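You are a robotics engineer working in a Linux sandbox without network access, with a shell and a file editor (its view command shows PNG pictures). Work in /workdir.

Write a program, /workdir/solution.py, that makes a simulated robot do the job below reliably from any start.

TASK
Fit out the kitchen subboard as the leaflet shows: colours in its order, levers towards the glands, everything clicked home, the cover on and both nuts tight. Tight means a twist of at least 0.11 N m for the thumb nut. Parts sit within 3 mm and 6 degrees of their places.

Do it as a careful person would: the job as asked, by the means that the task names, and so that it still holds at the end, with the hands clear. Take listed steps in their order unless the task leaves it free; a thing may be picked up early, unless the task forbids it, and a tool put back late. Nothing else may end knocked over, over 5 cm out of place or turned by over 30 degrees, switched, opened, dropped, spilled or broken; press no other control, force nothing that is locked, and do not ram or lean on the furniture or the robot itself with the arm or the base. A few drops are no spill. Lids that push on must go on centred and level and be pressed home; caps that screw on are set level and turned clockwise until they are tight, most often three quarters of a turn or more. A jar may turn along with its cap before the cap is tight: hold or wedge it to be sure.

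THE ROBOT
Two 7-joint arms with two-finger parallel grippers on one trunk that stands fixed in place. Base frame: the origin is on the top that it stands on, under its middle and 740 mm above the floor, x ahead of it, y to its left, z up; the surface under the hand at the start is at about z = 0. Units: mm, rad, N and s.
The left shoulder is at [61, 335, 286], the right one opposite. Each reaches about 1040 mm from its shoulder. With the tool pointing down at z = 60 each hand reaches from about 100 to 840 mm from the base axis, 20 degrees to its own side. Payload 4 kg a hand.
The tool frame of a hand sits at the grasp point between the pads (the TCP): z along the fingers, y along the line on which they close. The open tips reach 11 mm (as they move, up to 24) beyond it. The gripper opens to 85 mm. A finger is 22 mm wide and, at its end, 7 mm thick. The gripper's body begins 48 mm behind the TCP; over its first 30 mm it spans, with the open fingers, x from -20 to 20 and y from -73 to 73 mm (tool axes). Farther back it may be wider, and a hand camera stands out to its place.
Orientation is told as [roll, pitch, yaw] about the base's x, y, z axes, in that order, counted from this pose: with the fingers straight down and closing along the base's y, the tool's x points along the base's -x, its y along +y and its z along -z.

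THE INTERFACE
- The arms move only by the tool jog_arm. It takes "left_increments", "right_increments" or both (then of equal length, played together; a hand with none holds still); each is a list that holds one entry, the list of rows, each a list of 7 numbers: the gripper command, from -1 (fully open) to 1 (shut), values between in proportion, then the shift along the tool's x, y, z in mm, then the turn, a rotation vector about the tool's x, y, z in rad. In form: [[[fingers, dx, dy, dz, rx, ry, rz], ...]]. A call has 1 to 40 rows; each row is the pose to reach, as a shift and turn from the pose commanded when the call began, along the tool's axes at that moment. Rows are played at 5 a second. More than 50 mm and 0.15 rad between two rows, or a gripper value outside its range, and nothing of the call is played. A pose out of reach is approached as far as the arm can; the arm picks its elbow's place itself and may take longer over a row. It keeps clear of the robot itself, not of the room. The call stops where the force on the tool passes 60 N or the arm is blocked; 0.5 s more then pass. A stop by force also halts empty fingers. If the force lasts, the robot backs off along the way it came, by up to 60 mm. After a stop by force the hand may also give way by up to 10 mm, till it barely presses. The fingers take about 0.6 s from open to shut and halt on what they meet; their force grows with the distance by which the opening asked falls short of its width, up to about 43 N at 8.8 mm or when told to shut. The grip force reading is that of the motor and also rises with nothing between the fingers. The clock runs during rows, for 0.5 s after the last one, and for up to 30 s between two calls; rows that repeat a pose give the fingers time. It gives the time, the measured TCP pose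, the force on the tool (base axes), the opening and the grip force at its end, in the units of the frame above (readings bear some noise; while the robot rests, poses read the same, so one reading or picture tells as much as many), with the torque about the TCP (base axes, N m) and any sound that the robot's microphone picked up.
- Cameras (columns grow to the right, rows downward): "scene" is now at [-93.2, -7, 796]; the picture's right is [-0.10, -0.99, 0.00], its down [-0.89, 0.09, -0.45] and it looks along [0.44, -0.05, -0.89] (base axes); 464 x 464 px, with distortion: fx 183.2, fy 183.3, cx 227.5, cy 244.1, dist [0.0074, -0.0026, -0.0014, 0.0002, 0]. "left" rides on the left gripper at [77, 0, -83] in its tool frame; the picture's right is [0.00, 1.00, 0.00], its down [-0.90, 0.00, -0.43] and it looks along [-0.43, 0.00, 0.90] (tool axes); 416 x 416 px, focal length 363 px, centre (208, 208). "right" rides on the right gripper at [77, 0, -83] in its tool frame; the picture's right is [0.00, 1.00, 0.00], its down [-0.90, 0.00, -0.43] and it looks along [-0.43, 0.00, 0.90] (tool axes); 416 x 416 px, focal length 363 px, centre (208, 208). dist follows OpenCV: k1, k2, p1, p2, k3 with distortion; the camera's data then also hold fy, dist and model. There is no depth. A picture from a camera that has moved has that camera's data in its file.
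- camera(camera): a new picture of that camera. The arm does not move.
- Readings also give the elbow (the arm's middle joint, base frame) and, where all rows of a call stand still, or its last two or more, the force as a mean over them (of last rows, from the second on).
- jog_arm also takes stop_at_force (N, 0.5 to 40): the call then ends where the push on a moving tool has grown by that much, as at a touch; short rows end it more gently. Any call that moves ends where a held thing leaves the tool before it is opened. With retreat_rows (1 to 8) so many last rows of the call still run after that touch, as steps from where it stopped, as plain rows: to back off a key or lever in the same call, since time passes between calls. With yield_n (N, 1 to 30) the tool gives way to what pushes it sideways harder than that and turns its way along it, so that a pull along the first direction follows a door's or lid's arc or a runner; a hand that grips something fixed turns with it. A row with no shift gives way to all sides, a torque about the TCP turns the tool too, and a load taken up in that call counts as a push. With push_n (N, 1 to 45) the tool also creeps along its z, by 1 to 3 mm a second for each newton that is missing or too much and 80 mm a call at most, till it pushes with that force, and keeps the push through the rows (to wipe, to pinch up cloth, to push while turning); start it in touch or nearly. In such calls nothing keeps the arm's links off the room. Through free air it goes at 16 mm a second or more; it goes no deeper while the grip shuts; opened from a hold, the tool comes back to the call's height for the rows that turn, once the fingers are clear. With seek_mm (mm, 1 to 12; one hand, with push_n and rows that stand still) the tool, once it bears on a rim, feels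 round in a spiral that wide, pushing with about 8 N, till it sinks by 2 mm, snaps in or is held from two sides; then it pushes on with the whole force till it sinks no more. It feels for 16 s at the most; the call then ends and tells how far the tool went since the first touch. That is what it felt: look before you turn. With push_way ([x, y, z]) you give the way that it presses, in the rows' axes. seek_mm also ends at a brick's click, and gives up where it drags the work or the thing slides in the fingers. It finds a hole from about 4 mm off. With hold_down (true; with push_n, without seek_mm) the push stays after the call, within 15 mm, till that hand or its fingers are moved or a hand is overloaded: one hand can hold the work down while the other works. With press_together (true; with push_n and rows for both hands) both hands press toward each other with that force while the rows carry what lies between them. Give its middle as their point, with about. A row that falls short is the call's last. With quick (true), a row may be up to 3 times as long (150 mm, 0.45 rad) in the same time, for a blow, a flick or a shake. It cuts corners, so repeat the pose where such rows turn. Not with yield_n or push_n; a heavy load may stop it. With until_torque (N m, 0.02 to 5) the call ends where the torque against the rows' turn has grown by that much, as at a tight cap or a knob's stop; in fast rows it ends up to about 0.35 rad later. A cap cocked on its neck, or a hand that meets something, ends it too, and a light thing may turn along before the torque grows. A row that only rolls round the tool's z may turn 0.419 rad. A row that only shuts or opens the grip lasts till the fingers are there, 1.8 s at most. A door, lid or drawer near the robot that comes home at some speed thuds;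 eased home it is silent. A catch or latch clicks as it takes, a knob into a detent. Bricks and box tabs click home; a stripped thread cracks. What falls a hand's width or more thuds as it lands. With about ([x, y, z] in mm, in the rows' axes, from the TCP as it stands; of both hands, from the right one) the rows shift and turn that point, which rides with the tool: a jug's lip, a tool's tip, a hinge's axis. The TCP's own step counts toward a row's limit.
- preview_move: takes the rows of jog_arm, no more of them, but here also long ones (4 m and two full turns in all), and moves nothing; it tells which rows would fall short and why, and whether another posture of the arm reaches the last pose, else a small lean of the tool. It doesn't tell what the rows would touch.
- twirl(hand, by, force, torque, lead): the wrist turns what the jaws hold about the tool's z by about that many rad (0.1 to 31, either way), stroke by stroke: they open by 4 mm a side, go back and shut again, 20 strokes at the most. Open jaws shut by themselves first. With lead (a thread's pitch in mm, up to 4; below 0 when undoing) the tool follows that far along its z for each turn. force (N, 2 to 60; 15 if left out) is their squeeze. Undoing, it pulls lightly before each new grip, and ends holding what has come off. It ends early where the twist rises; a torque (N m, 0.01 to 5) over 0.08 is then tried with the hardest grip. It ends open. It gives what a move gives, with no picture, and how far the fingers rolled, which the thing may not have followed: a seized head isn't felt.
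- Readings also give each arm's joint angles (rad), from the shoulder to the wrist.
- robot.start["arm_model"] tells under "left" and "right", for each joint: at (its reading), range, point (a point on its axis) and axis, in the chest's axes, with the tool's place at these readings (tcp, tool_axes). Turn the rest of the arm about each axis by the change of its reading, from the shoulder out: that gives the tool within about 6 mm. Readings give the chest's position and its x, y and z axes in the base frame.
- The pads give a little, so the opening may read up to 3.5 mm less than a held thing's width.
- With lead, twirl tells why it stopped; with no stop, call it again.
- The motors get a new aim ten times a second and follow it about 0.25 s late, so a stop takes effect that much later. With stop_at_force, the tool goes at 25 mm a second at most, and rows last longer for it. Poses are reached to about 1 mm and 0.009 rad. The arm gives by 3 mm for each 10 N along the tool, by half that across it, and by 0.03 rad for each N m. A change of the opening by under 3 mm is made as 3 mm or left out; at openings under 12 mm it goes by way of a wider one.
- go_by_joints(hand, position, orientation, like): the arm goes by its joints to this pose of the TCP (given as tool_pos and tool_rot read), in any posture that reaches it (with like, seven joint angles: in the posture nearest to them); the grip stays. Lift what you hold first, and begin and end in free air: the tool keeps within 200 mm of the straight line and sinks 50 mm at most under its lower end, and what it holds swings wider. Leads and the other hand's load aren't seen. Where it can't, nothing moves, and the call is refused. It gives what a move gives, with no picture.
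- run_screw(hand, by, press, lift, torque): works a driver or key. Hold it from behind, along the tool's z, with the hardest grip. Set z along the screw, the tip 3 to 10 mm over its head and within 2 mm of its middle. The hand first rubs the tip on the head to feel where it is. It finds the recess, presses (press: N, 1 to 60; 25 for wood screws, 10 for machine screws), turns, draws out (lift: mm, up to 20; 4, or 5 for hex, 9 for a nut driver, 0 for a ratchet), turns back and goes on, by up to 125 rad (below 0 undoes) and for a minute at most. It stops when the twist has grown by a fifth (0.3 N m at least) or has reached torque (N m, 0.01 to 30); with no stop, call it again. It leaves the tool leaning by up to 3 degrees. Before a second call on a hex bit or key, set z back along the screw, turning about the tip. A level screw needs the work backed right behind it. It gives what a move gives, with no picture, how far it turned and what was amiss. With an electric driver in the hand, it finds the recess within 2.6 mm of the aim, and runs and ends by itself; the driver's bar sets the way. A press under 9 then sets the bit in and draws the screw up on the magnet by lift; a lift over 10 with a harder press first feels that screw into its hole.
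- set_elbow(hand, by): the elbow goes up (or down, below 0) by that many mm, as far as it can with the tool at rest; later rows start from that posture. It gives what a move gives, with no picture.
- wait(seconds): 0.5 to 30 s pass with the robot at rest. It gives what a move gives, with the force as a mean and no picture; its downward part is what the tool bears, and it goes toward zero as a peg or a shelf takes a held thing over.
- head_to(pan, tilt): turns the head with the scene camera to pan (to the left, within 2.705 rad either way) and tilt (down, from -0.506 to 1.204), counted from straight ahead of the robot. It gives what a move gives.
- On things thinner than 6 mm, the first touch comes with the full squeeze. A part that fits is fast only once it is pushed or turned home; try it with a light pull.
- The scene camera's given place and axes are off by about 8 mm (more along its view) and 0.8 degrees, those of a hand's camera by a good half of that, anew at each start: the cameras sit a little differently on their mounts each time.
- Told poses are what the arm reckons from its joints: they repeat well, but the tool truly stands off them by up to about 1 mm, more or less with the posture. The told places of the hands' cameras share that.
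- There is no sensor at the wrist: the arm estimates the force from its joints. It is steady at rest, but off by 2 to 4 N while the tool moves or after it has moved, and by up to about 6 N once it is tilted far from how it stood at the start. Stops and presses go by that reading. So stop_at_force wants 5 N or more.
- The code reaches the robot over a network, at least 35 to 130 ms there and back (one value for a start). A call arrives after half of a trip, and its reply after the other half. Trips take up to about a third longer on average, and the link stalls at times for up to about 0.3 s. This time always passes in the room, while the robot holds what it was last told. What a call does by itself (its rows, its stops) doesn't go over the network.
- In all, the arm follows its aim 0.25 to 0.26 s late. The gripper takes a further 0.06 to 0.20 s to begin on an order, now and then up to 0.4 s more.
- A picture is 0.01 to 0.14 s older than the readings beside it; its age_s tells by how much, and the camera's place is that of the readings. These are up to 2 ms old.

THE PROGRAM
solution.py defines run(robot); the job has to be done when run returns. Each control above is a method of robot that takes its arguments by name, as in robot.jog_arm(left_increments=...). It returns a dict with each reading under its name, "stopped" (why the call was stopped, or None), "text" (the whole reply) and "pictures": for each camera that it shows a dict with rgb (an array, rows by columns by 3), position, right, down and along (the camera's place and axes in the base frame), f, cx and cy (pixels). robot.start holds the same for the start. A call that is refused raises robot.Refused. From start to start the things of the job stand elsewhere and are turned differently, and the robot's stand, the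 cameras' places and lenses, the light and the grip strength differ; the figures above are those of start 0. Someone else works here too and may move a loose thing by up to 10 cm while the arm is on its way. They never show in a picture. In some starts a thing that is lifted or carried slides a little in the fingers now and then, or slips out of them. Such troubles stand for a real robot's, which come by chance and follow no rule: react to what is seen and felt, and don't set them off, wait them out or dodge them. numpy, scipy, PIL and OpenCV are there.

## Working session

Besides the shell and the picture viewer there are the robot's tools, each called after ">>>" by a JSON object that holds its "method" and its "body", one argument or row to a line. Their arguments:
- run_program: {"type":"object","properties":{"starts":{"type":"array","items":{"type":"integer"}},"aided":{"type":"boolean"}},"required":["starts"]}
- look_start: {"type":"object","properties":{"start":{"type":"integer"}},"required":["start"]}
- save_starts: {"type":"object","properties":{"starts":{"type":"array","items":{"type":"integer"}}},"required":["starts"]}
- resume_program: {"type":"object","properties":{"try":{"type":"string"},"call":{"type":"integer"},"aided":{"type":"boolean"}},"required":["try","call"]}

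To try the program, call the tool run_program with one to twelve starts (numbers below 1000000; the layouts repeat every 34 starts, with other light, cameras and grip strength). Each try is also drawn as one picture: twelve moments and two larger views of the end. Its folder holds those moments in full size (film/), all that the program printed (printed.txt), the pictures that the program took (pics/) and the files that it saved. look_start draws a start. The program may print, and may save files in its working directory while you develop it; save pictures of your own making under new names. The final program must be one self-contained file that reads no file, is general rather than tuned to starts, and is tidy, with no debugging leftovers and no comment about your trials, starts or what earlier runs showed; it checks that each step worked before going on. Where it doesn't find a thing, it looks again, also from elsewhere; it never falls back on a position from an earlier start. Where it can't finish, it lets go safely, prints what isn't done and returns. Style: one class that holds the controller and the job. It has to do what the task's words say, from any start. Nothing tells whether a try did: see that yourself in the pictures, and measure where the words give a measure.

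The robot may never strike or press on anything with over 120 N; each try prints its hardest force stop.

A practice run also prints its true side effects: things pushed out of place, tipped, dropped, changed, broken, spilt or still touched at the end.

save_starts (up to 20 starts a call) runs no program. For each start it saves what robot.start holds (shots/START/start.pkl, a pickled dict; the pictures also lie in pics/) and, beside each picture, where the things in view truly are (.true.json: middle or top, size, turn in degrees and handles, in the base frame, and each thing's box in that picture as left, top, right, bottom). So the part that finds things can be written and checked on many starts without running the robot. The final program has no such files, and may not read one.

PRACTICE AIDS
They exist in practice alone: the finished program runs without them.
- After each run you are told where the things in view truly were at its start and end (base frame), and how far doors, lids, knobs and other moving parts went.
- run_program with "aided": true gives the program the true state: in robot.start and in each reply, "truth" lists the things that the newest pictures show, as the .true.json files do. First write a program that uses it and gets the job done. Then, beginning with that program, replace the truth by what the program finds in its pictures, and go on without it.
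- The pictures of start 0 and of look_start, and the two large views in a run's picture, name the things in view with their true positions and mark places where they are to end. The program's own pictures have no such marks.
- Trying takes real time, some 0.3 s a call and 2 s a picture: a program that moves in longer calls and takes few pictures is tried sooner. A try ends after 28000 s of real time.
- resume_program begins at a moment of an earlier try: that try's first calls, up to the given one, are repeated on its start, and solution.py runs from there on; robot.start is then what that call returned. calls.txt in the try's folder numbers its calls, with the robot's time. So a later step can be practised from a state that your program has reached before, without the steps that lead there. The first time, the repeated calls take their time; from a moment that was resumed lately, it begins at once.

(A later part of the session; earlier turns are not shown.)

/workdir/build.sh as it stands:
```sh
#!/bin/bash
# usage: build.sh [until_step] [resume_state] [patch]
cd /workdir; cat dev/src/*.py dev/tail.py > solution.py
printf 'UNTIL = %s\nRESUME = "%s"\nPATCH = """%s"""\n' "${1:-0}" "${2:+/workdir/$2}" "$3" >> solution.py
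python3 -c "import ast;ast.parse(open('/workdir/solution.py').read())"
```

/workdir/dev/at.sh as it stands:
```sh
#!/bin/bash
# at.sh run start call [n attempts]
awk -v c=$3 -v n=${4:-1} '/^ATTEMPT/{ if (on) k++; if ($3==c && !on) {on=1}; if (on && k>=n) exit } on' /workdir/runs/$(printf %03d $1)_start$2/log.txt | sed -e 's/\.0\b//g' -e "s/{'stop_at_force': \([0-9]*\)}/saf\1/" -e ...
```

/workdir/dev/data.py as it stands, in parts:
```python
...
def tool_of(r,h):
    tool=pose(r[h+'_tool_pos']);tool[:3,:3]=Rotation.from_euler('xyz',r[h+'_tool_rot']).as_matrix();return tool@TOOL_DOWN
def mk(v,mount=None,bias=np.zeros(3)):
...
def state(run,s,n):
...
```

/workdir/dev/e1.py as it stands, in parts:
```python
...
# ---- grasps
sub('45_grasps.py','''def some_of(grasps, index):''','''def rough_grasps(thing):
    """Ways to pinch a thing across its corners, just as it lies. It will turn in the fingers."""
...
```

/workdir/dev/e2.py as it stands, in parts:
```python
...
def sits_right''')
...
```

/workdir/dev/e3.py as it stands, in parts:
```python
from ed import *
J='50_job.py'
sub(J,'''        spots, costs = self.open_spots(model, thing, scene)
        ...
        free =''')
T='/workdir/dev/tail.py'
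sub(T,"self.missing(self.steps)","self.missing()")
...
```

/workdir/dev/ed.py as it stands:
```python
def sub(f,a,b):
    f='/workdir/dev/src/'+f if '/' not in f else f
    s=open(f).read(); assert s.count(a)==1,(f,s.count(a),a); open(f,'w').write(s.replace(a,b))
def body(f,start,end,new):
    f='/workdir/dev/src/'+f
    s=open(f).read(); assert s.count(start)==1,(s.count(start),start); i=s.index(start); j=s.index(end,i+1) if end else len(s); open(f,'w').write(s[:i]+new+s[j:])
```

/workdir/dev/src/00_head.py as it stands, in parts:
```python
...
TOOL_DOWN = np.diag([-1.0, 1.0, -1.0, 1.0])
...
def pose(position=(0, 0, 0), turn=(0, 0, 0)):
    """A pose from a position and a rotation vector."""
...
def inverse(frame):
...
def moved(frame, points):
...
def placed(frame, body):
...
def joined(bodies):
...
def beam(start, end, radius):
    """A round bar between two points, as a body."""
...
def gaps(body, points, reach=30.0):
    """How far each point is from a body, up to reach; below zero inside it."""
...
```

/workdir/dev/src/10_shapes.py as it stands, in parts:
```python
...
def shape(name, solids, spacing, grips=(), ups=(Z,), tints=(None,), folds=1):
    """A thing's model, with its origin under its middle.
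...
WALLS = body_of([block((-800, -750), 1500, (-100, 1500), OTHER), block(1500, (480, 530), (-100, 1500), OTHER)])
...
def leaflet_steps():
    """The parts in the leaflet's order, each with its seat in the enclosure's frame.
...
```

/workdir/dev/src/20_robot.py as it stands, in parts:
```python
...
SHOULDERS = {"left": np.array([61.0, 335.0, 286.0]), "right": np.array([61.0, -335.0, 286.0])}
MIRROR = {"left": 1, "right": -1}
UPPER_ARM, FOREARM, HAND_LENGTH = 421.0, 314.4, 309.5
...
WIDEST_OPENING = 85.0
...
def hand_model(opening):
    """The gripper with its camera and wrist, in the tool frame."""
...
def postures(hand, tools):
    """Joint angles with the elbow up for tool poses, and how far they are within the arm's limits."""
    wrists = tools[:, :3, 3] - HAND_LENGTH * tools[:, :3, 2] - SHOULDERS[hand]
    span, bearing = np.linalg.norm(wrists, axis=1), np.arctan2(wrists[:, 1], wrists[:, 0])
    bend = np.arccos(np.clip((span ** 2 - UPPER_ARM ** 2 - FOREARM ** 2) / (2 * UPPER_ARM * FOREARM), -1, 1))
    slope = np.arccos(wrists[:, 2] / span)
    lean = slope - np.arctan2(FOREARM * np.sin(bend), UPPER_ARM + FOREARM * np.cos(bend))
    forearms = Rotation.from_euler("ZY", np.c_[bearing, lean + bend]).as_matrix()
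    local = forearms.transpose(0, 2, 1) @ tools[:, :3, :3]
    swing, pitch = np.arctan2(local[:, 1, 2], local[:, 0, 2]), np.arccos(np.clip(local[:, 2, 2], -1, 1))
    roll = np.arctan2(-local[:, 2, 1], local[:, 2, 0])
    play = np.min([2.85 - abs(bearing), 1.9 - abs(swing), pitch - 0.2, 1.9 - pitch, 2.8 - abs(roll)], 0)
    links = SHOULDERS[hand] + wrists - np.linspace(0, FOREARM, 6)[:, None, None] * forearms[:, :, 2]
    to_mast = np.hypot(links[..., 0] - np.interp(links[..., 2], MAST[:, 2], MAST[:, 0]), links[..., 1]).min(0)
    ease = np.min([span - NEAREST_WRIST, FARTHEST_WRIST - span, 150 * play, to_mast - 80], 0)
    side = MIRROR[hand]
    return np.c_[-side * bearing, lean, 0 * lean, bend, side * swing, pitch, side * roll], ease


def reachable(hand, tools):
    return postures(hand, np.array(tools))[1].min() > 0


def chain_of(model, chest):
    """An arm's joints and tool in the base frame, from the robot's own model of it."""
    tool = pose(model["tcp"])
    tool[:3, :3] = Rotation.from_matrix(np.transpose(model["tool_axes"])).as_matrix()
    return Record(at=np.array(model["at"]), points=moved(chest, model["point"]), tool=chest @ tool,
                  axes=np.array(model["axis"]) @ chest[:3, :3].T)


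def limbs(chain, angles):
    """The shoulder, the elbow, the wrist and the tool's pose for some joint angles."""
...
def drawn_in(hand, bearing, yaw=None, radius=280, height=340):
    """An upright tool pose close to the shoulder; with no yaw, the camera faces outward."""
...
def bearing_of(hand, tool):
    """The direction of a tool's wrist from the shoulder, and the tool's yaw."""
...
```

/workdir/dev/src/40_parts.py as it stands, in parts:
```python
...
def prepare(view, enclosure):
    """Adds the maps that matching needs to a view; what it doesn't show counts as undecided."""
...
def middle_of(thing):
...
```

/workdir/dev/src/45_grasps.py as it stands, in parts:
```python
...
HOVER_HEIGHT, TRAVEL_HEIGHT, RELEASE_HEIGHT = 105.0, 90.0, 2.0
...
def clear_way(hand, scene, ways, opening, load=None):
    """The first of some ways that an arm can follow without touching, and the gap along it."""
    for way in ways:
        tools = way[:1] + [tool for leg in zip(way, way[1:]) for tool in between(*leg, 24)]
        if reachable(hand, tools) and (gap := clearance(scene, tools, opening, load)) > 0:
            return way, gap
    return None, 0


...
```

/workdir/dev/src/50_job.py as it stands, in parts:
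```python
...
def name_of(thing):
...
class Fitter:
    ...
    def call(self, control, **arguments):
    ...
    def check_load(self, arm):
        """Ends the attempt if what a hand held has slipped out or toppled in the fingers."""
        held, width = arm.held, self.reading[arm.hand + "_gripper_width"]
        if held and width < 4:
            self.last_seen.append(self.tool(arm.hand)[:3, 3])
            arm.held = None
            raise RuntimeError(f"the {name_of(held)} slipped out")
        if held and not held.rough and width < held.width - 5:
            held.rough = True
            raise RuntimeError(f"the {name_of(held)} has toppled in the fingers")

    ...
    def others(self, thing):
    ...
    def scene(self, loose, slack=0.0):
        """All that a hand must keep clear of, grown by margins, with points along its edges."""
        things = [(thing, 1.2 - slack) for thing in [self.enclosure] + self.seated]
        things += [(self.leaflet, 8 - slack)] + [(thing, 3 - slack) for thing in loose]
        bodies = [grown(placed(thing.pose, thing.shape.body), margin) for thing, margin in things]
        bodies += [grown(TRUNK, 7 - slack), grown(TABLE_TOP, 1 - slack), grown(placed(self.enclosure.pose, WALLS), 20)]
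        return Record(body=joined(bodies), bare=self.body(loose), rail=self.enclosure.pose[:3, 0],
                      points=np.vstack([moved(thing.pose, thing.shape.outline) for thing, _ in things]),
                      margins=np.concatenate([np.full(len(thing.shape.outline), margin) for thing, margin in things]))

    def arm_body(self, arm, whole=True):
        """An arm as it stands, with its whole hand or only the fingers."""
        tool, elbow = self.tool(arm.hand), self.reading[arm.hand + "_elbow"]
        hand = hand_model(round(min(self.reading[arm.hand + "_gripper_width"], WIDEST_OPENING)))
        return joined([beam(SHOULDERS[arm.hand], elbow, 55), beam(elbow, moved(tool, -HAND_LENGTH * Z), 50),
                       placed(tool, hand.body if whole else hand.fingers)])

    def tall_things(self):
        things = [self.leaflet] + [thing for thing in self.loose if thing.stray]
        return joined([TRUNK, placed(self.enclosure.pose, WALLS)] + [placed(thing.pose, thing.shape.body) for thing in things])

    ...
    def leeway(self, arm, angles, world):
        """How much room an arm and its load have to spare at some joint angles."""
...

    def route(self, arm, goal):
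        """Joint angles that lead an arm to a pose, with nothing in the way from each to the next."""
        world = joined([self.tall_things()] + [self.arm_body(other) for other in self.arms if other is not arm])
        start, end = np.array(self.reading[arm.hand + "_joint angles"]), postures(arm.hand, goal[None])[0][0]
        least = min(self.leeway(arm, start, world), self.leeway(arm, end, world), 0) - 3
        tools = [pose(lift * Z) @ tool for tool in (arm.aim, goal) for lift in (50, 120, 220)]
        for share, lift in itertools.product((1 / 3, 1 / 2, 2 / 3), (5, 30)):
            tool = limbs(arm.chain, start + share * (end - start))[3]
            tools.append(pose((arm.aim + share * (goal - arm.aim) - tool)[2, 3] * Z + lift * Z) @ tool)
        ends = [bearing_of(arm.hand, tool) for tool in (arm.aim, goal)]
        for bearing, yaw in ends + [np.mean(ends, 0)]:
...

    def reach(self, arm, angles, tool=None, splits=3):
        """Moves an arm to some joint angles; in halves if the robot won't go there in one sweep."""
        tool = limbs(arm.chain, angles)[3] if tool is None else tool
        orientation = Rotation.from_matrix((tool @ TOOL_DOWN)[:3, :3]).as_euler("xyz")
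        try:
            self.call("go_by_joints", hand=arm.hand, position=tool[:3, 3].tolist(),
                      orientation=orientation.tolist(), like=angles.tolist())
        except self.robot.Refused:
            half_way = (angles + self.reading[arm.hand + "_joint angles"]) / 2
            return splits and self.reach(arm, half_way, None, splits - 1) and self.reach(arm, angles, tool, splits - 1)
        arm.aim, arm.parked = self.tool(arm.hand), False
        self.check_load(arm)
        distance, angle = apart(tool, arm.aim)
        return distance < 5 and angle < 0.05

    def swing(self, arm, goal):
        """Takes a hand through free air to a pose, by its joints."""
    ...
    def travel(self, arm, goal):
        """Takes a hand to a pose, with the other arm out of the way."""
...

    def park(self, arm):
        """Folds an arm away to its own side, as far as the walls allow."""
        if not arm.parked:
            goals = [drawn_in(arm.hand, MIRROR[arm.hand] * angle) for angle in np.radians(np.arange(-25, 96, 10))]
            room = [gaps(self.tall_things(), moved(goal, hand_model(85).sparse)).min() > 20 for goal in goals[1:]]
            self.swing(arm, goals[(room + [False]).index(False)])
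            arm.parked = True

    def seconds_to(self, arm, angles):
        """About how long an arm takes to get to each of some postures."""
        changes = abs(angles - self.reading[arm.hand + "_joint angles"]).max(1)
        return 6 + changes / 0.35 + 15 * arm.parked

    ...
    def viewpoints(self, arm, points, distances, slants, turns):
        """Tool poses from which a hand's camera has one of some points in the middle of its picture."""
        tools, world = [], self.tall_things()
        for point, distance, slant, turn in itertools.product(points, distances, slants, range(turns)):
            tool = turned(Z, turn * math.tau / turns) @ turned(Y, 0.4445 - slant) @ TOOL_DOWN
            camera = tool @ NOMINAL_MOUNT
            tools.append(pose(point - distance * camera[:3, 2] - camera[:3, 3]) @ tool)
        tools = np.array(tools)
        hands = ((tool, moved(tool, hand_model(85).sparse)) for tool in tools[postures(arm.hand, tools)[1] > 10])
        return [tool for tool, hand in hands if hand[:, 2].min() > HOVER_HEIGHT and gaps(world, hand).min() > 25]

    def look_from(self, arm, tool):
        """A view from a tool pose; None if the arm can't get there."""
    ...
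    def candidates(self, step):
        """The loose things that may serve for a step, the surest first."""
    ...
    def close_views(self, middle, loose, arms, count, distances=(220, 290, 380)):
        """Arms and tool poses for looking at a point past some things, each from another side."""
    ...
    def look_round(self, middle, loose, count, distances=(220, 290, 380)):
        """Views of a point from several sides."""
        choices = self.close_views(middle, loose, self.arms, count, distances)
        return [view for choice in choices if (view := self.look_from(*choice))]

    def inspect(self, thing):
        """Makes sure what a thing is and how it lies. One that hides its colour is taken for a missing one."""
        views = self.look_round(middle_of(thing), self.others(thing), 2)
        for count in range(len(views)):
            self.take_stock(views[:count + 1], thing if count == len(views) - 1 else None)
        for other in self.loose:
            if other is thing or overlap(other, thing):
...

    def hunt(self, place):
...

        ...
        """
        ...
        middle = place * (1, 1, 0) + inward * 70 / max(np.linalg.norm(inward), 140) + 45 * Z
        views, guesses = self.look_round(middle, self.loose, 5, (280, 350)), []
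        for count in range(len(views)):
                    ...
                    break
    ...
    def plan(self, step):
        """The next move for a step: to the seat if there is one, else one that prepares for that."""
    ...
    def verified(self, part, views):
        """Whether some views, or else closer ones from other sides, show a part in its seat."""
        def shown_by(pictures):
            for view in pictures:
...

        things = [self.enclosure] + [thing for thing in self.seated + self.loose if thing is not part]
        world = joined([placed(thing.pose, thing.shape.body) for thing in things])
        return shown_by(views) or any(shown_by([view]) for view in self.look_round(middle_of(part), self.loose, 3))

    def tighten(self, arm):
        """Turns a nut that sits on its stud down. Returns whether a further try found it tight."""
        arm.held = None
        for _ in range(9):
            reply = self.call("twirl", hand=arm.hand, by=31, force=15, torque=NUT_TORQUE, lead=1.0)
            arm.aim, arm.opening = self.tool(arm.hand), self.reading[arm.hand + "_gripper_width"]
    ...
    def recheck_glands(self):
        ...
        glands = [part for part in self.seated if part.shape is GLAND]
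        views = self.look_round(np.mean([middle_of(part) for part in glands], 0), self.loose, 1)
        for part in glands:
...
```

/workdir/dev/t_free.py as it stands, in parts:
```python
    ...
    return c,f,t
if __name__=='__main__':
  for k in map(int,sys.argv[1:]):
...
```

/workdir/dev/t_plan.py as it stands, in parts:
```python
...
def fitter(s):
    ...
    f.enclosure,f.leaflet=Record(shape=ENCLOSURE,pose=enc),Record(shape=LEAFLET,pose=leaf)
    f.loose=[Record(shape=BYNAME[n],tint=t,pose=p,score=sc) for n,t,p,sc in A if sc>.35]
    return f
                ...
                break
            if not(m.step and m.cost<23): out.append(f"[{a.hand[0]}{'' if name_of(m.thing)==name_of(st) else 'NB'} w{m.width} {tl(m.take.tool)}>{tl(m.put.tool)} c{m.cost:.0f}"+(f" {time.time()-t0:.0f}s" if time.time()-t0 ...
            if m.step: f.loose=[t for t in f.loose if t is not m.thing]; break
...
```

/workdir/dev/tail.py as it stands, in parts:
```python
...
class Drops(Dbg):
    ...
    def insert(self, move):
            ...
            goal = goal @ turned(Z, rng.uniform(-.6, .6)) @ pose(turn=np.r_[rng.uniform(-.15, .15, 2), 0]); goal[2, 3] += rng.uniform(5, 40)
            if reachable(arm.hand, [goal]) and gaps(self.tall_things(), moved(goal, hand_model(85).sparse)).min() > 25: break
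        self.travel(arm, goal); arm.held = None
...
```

View /tmp/a.png

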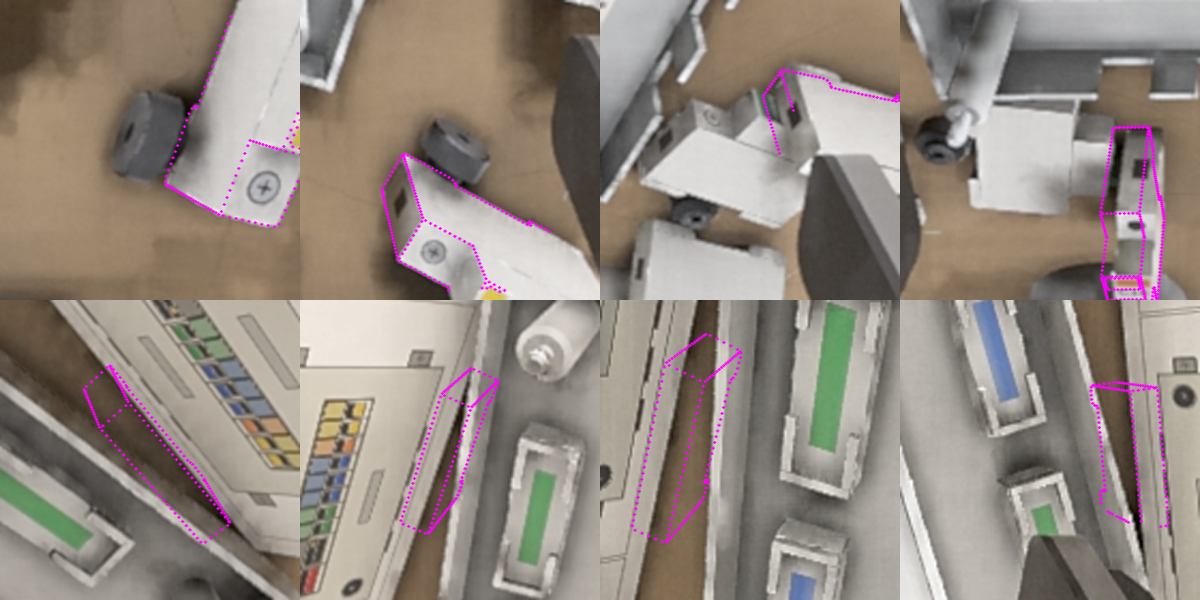

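```bash
cd /workdir; W=150 dev/at.sh 18 7 469 1 | grep -v " go_\| jog" | tail -22; W=150 dev/at.sh 18 7 64 1 | grep -v " go_" | sed -n 3,24p; grep -A21 SURVEY runs/018_start7/log.txt | awk '{printf "%s%s %s; ", $1, substr($2,1,3), $NF}'; echo; grep -A23 SURVEY runs/018_start8/log.txt | awk '{printf "%s%s %s; ", $1, substr($2,1,3), $NF}'; grep -h SURVEY runs/018*/log.txt
```

```text
ATTEMPT call 469 step 13 orange breaker t1044 cpu 123
 PICK right orange breaker@[226.6,278.9,37.9] yaw-85 up[0,0,1] s0.48 w45 tilt 0>0 cost 10 open 61 SEAT
 471 picture right
 again orange breaker@[226.5,279,37.9] yaw-85 up[0,0,1] s0.48 shift [-0.1,0.2,-0.1]
 475 picture right
 truth-est (tool) [-0.2,0.8,0.2] tilt 0 est 0.1
 measure shift [-0.07,-0.2,0.01] turn [0,0,0] support 0.34
TROUBLE the orange breaker has toppled in the fingers
TROUBLE the orange breaker slipped out
SEARCH call 477 ['orange breaker'] [[318,-126,170]]
 480 picture right
 482 picture right
 484 picture right
 hunt [318,-126,170] cpu 135
 486 picture right
 488 picture right
 490 picture right
 492 picture right
 494 picture right
 hunted [] weak [] cpu 197
 496 picture right
FOUND 9 views ['orange breaker@[222.9,277.6,38] yaw-94 up[0,0,1] s0.45'] missing []
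 66 picture left
 again blue bar@[270.3,575.6,7.2] yaw135 up[0,1,0] s0.60 shift [-0.4,-0.5,0]
 69 t211 l jog 2r [0,0,0] -> [301.7,607,126.7] F [0,-1,-1] w 72.5
 70 t217 l jog 7r [50.2,-0.4,95.8] saf10 -> [278.6,584.1,23.8] F [1,-1,-1] w 72.5
 71 t218 l jog 2r [0,0,0] -> [278.6,584.3,24] F [2,0,0] w 56
 72 picture left
 measure shift [0.41,-0.09,0] turn [0,0,0] support 0.83
 73 t220 l jog 7r [-73.9,0.2,-74.1] -> [278.9,583.9,128.7] F [0,-2,-3] w 56
 76 picture left
 measure shift [-0.79,0.02,1.89] turn [0,-7.9,0] support 0.56
TROUBLE the blue bar has slid in the fingers
 80 picture left
 measure shift [0,0,0] turn [0,0,0] support 0.56
 81 t252 l jog 7r [-78.1,-0.1,58.1] saf10 -> [527.4,-279.4,29.1] F [2,-2,-2] w 56
 82 t253 l jog 2r [-12.6,0.1,9.9] saf7 -> [528.9,-281.3,21.1] F [2,-1,-2] w 56 STOP
 over [-1.7,-0.65,-1.93] [-0.3,-0.1,0]
 83 t254 l jog 2r [0,0,0] -> [528.7,-280.6,21.2] F [2,-1,-3] w 72.5
 84 t256 l jog 7r [62.1,-1.6,-91.8] -> [492.4,-279,126.1] F [2,-2,-3] w 72.5
SURVEY194 []; gland@[454.7,136 s0.77; gland@[447.8,-27 s0.77; cover@[306.5,-35 s0.61; thumbnut s0.59; thumbnut s0.53; gland@[123.7,134 s0.66; gland@[179.0,183 s0.72; orangebre s0.48; bluebre s0.47; bluebre s0.47; redmod s0.70; blackmod s0.71; endbra s0.57; greenbar s0.62; greenbre s0.47; yellowbre s0.54; greenbre s0.54; yellowbre s0.53; bluebre s0.51; bluebar s0.49; ATTEMPTcal 62; 
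SURVEY253 []; cover@[385.3,-20 s0.65; thumbnut s0.55; bluebar s0.53; greenbar s0.59; bluebre s0.61; bluebre s0.57; orangebre s0.58; gland@[504.0,18. s0.62; thumbnut s0.61; endbra s0.60; gland@[117.9,110 s0.68; gland@[21.9,249 s0.56; redmod s0.69; greenbre s0.61; yellowbre s0.60; yellowbre s0.59; bluebre s0.61; gland@[88.0,406 s0.62; greenbre s0.60; blackmod s0.58; ATTEMPTcal 92; PICKlef 2.0]; 86t26 85.1; SURVEY 166.7 pictures 20 cpu 59 enc [326.8, 300.3, 0.3] missing []
SURVEY 160.5 pictures 21 cpu 71 enc [372.7, 193.5, 0.8] missing []
SURVEY 177.0 pictures 23 cpu 63 enc [326.9, -100.2, -0.3] missing []
SURVEY 176.3 pictures 22 cpu 60 enc [327.2, -300.2, -0.1] missing []
SURVEY 194.6 pictures 25 cpu 62 enc [327.1, 100.1, -0.2] missing []
SURVEY 253.4 pictures 31 cpu 92 enc [326.8, 200.3, 0.4] missing []
```

```bash
cd /workdir/dev; export OMP_NUM_THREADS=1; cat > e4.py <<'E'
from ed import *
J='50_job.py'; R='20_robot.py'; G='45_grasps.py'
sub(R,'''    """Joint angles with the elbow up for tool poses, and how far they are within the arm's limits."""''',
'''    """For tool poses: joint angles with the elbow up, how far within the arm's limits, points along the forearm."""''')
sub(R,"side * swing, pitch, side * roll], ease\n","side * swing, pitch, side * roll], ease, links\n")
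body(R,'def reachable','def chain_of','''def roomy(hand, tools, around):
    """Which of some tool poses an arm can take, clear of the tall things and the other arm around it."""
    _, ease, links = postures(hand, tools)
    points = hand_model(60).sparse[::3] @ tools[:, :3, :3].transpose(0, 2, 1) + tools[:, None, :3, 3]
    to_tall, to_rival = (gaps(body, links.reshape(-1, 3), 90).reshape(links.shape[:2]).min(0)
                         for body in (around.tall, around.rival))
    to_hand = gaps(around.rival, points.reshape(-1, 3), 50).reshape(points.shape[:2]).min(1)
    return (ease > 0) & (to_tall > 62) & (to_rival > 85) & (to_hand > 42)


def arm_body(hand, elbow, tool, gripper):
    """An arm as a body, with a given one for its gripper."""
    return joined([beam(SHOULDERS[hand], elbow, 55), beam(elbow, moved(tool, -HAND_LENGTH * Z), 50),
                   placed(tool, gripper)])


''')
sub(G,"if reachable(hand, tools) and (gap :=","if roomy(hand, np.array(tools), scene.around[hand]).all() and (gap :=")
body(J,'''        held, width = arm.held''','''        if held and width < 4''','''        held, reading = arm.held, arm.hand + "_gripper_width"
        if held and (self.reading["stopped"] and held.rough or not held.rough and self.reading[reading] < held.width - 5):
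            self.call("wait", seconds=1)
        width = self.reading[reading]
''')
sub(J,"rail=self.enclosure.pose[:3, 0],\n","rail=self.enclosure.pose[:3, 0],\n                      around={arm.hand: self.around(arm) for arm in self.arms},\n")
body(J,'    def arm_body','    def tall_things','''    def arm_now(self, arm, whole=True):
        """An arm as it stands, with its whole hand or only the fingers."""
        hand = hand_model(round(min(self.reading[arm.hand + "_gripper_width"], WIDEST_OPENING)))
        return arm_body(arm.hand, self.reading[arm.hand + "_elbow"], self.tool(arm.hand),
                        hand.body if whole else hand.fingers)

    def around(self, arm):
        """What stands in an arm's way high over the table: the tall things, and the other arm where it waits."""
        other = next(other for other in self.arms if other is not arm)
        home = self.home(other)
        elbow = postures(other.hand, home[None])[2][-1, 0]
        return Record(tall=self.tall_things(), rival=arm_body(other.hand, elbow, home, hand_model(85).body))

    def home(self, arm):
        """Where a hand waits: folded away to its own side, as far as the walls allow."""
        goals = [drawn_in(arm.hand, MIRROR[arm.hand] * angle, radius=280 if angle > 0.8 else 210)
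                 for angle in np.radians(np.arange(-25, 96, 10))]
        walls = placed(self.enclosure.pose, WALLS)
        room = [gaps(walls, moved(goal, hand_model(85).sparse)).min() > 20 for goal in goals[1:]]
        return goals[(room + [False]).index(False)]

''')
s=open('/workdir/dev/src/'+J).read().replace('self.arm_body(','self.arm_now('); open('/workdir/dev/src/'+J,'w').write(s)
body(J,'    def park','    def seconds_to','''    def park(self, arm):
        if not arm.parked:
            self.swing(arm, self.home(arm))
            arm.parked = True

''')
body(J,'    def route','    def reach','''    def waypoints(self, arm, goal, start, end, extra):
        """Postures that may help an arm from one to another: raised, drawn in, and some taken at random."""
        tools = [pose(lift * Z) @ tool for tool in (arm.aim, goal) for lift in (50, 120, 220)]
        for share, lift in itertools.product((1 / 3, 1 / 2, 2 / 3), (5, 30)):
            tool = limbs(arm.chain, start + share * (end - start))[3]
            tools.append(pose((arm.aim + share * (goal - arm.aim) - tool)[2, 3] * Z + lift * Z) @ tool)
        ends = [bearing_of(arm.hand, tool) for tool in (arm.aim, goal)]
        for bearing, yaw in ends + [np.mean(ends, 0)]:
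            tools += [drawn_in(arm.hand, bearing, yaw + turn, *place) for turn in (-1.5, 0, 1.5, 3)
                      for place in ((190, 300), (290, 340), (330, 170), (480, 200), (430, 380))]
        for share in self.random.uniform(-0.4, 1.4, extra).clip(0, 1):
            change = self.random.normal((0, -0.25, 0, 0, 0, 0, 0), (0.25, 0.25, 0, 0.3, 0.3, 0.3, 0.3))
            tools.append(limbs(arm.chain, start + share * (end - start) + change)[3])
        angles, ease, _ = postures(arm.hand, np.array(tools))
        return angles[ease > 0]

    def route(self, arm, goal, extra=0):
        """Joint angles that lead an arm to a pose, with nothing in the way from each to the next."""
        world = joined([self.tall_things()] + [self.arm_now(other) for other in self.arms if other is not arm])
        start, end = np.array(self.reading[arm.hand + "_joint angles"]), postures(arm.hand, goal[None])[0][0]
        least = min(self.leeway(arm, start, world), self.leeway(arm, end, world), 0) - 3
        nodes = np.array([start, end] + [row for row in self.waypoints(arm, goal, start, end, extra)
                                         if self.leeway(arm, row, world) > least])
        changes = abs(nodes[:, None] - nodes)
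        levels = np.array([limbs(arm.chain, row)[3][2, 3] for row in nodes]) * bool(arm.held)
        costs = changes.max(2) + 0.15 * changes.sum(2) + 0.3 + abs(levels[:, None] - levels) / 150

        @lru_cache(None)
        def is_clear(first, second):
            rows = np.linspace(nodes[first], nodes[second], math.ceil(changes[first, second].max() / 0.06) + 1)
            return all(self.leeway(arm, row, world) > least for row in rows)

        while (onward := dijkstra(costs, indices=1, return_predecessors=True)[1])[0] >= 0:
            path = [0]
            while path[-1] != 1:
                path.append(onward[path[-1]])
            blocked = next((leg for leg in zip(path, path[1:]) if not is_clear(*leg)), None)
            if not blocked:
                return nodes[path]
            costs[blocked] = costs[blocked[::-1]] = np.inf
        if not extra:
            return self.route(arm, goal, 120)
        arm.setbacks.append(goal)
        raise RuntimeError("no clear way for the arm was found")

''')
sub(J,'''        hands = ((tool, moved(tool, hand_model(85).sparse)) for tool in tools[postures(arm.hand, tools)[1] > 10])
        return [tool for tool, hand in hands if hand[:, 2].min() > HOVER_HEIGHT and gaps(world, hand).min() > 25]''',
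'''        tools = tools[(postures(arm.hand, tools)[1] > 10) & roomy(arm.hand, tools, around)]
        hands = ((tool, moved(tool, hand_model(85).sparse)) for tool in tools)
        return [tool for tool, hand in hands if hand[:, 2].min() > HOVER_HEIGHT and gaps(around.tall, hand).min() > 25]''')
sub(J,"        tools, world = [], self.tall_things()\n","        tools, around = [], self.around(arm)\n")
sub(J,'''        """Views of a point from several sides."""
        choices = self.close_views(middle, loose, self.arms, count, distances)
        return [view for choice in choices if (view := self.look_from(*choice))]''','''        """Views of a point from several sides, each taken when it is asked for."""
        choices = self.close_views(middle, loose, self.arms, count, distances)
        return (view for choice in choices if (view := self.look_from(*choice)))''')
sub(J,"views = self.look_round(middle_of(thing), self.others(thing), 2)","views = list(self.look_round(middle_of(thing), self.others(thing), 2))")
sub(J,"views, guesses = self.look_round(middle, self.loose, 5, (280, 350)), []","views, guesses = list(self.look_round(middle, self.loose, 5, (280, 350))), []")
sub(J,"views = self.look_round(np.mean([middle_of(part) for part in glands], 0), self.loose, 1)","views = list(self.look_round(np.mean([middle_of(part) for part in glands], 0), self.loose, 1))")
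body(J,'''        def shown_by''','    def tighten','''        things = [self.enclosure] + [thing for thing in self.seated + self.loose if thing is not part]
        world = joined([placed(thing.pose, thing.shape.body) for thing in things])
        for view in itertools.chain(views, self.look_round(middle_of(part), self.loose, 4)):
            prepare(view, self.enclosure.pose)
            if sits_right([view], part, world):
                return True
        return False

''')
sub('/workdir/dev/tail.py',"reachable(arm.hand, [goal])","roomy(arm.hand, goal[None], self.around(arm))[0]")
sub('/workdir/dev/t_plan.py',"pose=p,score=sc)","pose=p,score=sc,stray=False)")
sub('/workdir/dev/t_plan.py',"{'' if name_of","{'R' * m.rough}{'' if name_of")
E
python3 e4.py; cat plan_all.sh; ls layout*.pk | tr '\n' ' '; (python3 t_plan.py 1 2 5 6 8 9 > /tmp/o1 2>&1 &  python3 t_plan.py 10 12 13 15 17 18 > /tmp/o2 2>&1; wait); cat /tmp/o1 /tmp/o2
```

```text
cd /workdir/dev; export OMP_NUM_THREADS=1
timeout 560 python t_plan.py 5 6 8 1 2 9 > /tmp/p1.txt 2>&1 & timeout 560 python t_plan.py 13 12 10 15 17 18 > /tmp/p2.txt 2>&1; wait; cat /tmp/p1.txt /tmp/p2.txt
layout1.pk layout10.pk layout12.pk layout13.pk layout15.pk layout17.pk layout18.pk layout2.pk layout5.pk layout6.pk layout8.pk layout9.pk Traceback (most recent call last):
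  File "/workdir/dev/t_plan.py", line 27, in <module>
    m=f.plan(st); a=m.arm
  File "/workdir/dev/src/50_job.py", line 669, in plan
    self.forget(things[0])
                ~~~~~~^^^
IndexError: list index out of range
Traceback (most recent call last):
  File "/workdir/dev/t_plan.py", line 27, in <module>
    m=f.plan(st); a=m.arm
  File "/workdir/dev/src/50_job.py", line 669, in plan
    self.forget(things[0])
                ~~~~~~^^^
IndexError: list index out of range
```

```bash
cd /workdir/dev; export OMP_NUM_THREADS=1; cat > t_plan.py <<'E'
from data import *
def firsts():
    out={}
    for D in sorted(glob.glob('/workdir/runs/0*_start*')):
        r,s=int(D.split('/')[-1][:3]),int(D.split('start')[1]); F=sorted(glob.glob(D+'/state*.pkl'))
        if r>=15 and F and os.path.exists(D+'/log.txt') and 'SURVEY' in open(D+'/log.txt').read() and int(F[0][-8:-4])<170: out[s%34]=(r,s,int(F[0][-8:-4]))
    return out
def patched(f):
    for o in f.loose: o.stray=getattr(o,'stray',False)
    f.random=np.random.default_rng(0); f.empty_places=[]; f.swing=lambda arm,tool:goto(f,arm,tool); return f
def goto(f,arm,tool):
    r=f.route(arm,tool); q=r[-1]; sh,el,wr,t=limbs(arm.chain,q); arm.aim=tool
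    f.reading.update({arm.hand+'_joint angles':q,arm.hand+'_elbow':el,arm.hand+'_tool_pos':tool[:3,3],arm.hand+'_tool_rot':Rotation.from_matrix((tool@TOOL_DOWN)[:3,:3]).as_euler('xyz')}); arm.parked=False
    return len(r)-2
tl=lambda t:round(math.degrees(math.acos(min(1,-t[2,2]))))
def play(f,s):
    out=[]; t00=time.time(); n=0
    while f.steps and ''.join(out).count('FAIL')<5:
        st=f.steps[0]; tag=' '+str(20-len(f.steps))
        for k in range(7):
            t0=time.time()
            if not f.candidates(st): out.append(tag+'none'); break
            try:
                m=f.plan(st); a=m.arm; n+=1
                a.opening=85; f.travel(a,m.take.empty[-1]); goto(f,a,m.take.loaded[-1]); a.held=Record(shape=m.thing.shape,width=m.width,pose=inverse(m.grasp)); f.travel(a,m.put.loaded[-1]); a.held=None; goto(f,a,m.put.empty[-1])
            except RuntimeError as e:
                out.append(f'{tag}FAIL({str(e)[:12]})'); tag=''
                for a in f.arms: a.held=None
                if 'no clear' in str(e): continue
                break
            odd=name_of(m.thing)!=name_of(st) or m.rough or k>1 or time.time()-t0>9 or (m.step and tl(m.put.tool)>20)
            if odd: out.append(f"{tag}[{k}{a.hand[0]}{'R' * m.rough}{'' if name_of(m.thing)==name_of(st) else 'NB'} w{m.width} {tl(m.take.tool)}>{tl(m.put.tool)}"+(f" {time.time()-t0:.0f}s" if time.time()-t0>9 else '')+"]"); tag=''
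            if m.step: f.loose=[t for t in f.loose if t is not m.thing]; break
            m.thing.pose=pose((-12 if m.rough else -2)*Z)@m.put.frame
        else: out.append('LOOP')
        f.seated.append(Record(shape=st.shape,tint=st.tint,pose=f.enclosure.pose@st.seat)); f.steps.pop(0)
    print('start',s,f'{time.time()-t00:.0f}s {n}moves',''.join(out),flush=True)
if __name__=='__main__':
  A=firsts()
  for s in map(int,sys.argv[1:]):
    if s not in A: print('no state',s); continue
    f=patched(state(*A[s])); f.steps=leaflet_steps(); f.seated=[]; play(f,s)
E
python3 -c "
from t_plan import *
print(firsts())"; (timeout 560 python3 t_plan.py 0 1 2 3 4 5 6 7 8 9 > /tmp/o1 2>&1 &  timeout 560 python3 t_plan.py 10 11 12 13 14 15 16 17 18 19 > /tmp/o2 2>&1; wait); cat /tmp/o1 /tmp/o2
```

```text
{0: (17, 0, 80), 1: (17, 1, 71), 2: (18, 2, 54), 3: (16, 3, 65), 4: (17, 4, 68), 5: (15, 5, 44), 7: (18, 7, 64), 9: (16, 9, 56), 16: (17, 16, 70), 17: (18, 17, 54), 6: (18, 6, 58), 8: (18, 8, 85), 12: (18, 12, 54)}
start 0 37s 23moves  0none 1[2r w14 3>3] 12[0r w45 22>22]
start 1 47s 26moves  0[2l w14 0>0] 1none 6[2l w36 0>0] 16[2l w52 0>0]
start 2 38s 26moves 
start 3 39s 25moves  7[0l w45 60>30] 12[0l w45 30>30] 16[0l w52 60>30]
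start 4 57s 28moves  0[2r w14 0>0] 1[2r w14 0>0] 6[1r w45 60>30] 7[0r w45 60>30] 16[2l w52 0>0]
start 5 50s 27moves  1[2r w14 0>0] 5[0r w11 22>23] 7[1l w45 60>30] 16[2l w52 0>0]
start 6 67s 30moves  1[2r w14 0>0] 3[0r w11 30>30] 4[0r w11 30>30] 6[2l w36 8>7] 7[2l w45 0>0]
start 7 38s 25moves  6[1r w45 60>30] 7[1l w45 60>30] 12[0l w45 23>22] 16[0l w52 60>30]
start 8 80s 30moves  1[2r w14 0>0] 4[0l w11 22>23] 5[0lNB w18 23>22][1lNB w18 15>15 9s][2lNB w18 30>30 10s][3l w28 37>38][4l w11 8>8]
start 9 40s 29moves  1[2r w14 8>8] 3[0l w11 23>22] 4[0r w11 30>30] 16[2r w52 3>3]
no state 10
no state 11
start 12 65s 27moves  1[2r w14 0>0] 4[0l w11 30>30] 5[0lR w30 0>0 31s] 7[0l w45 60>30]
no state 13
no state 14
no state 15
start 16 38s 26moves  6[1r w45 60>30] 16[2l w52 0>0]
start 17 50s 29moves  0[2l w14 8>7] 1[2l w14 8>7] 5[0l w11 30>30] 6[2l w36 3>3] 7[1l w45 60>30]
no state 18
no state 19
```

```bash
cd /workdir; ./build.sh; free -m | head -2
```

```text
               total        used        free      shared  buff/cache   available
Mem:            3984         369        3411          13         439        3614
```

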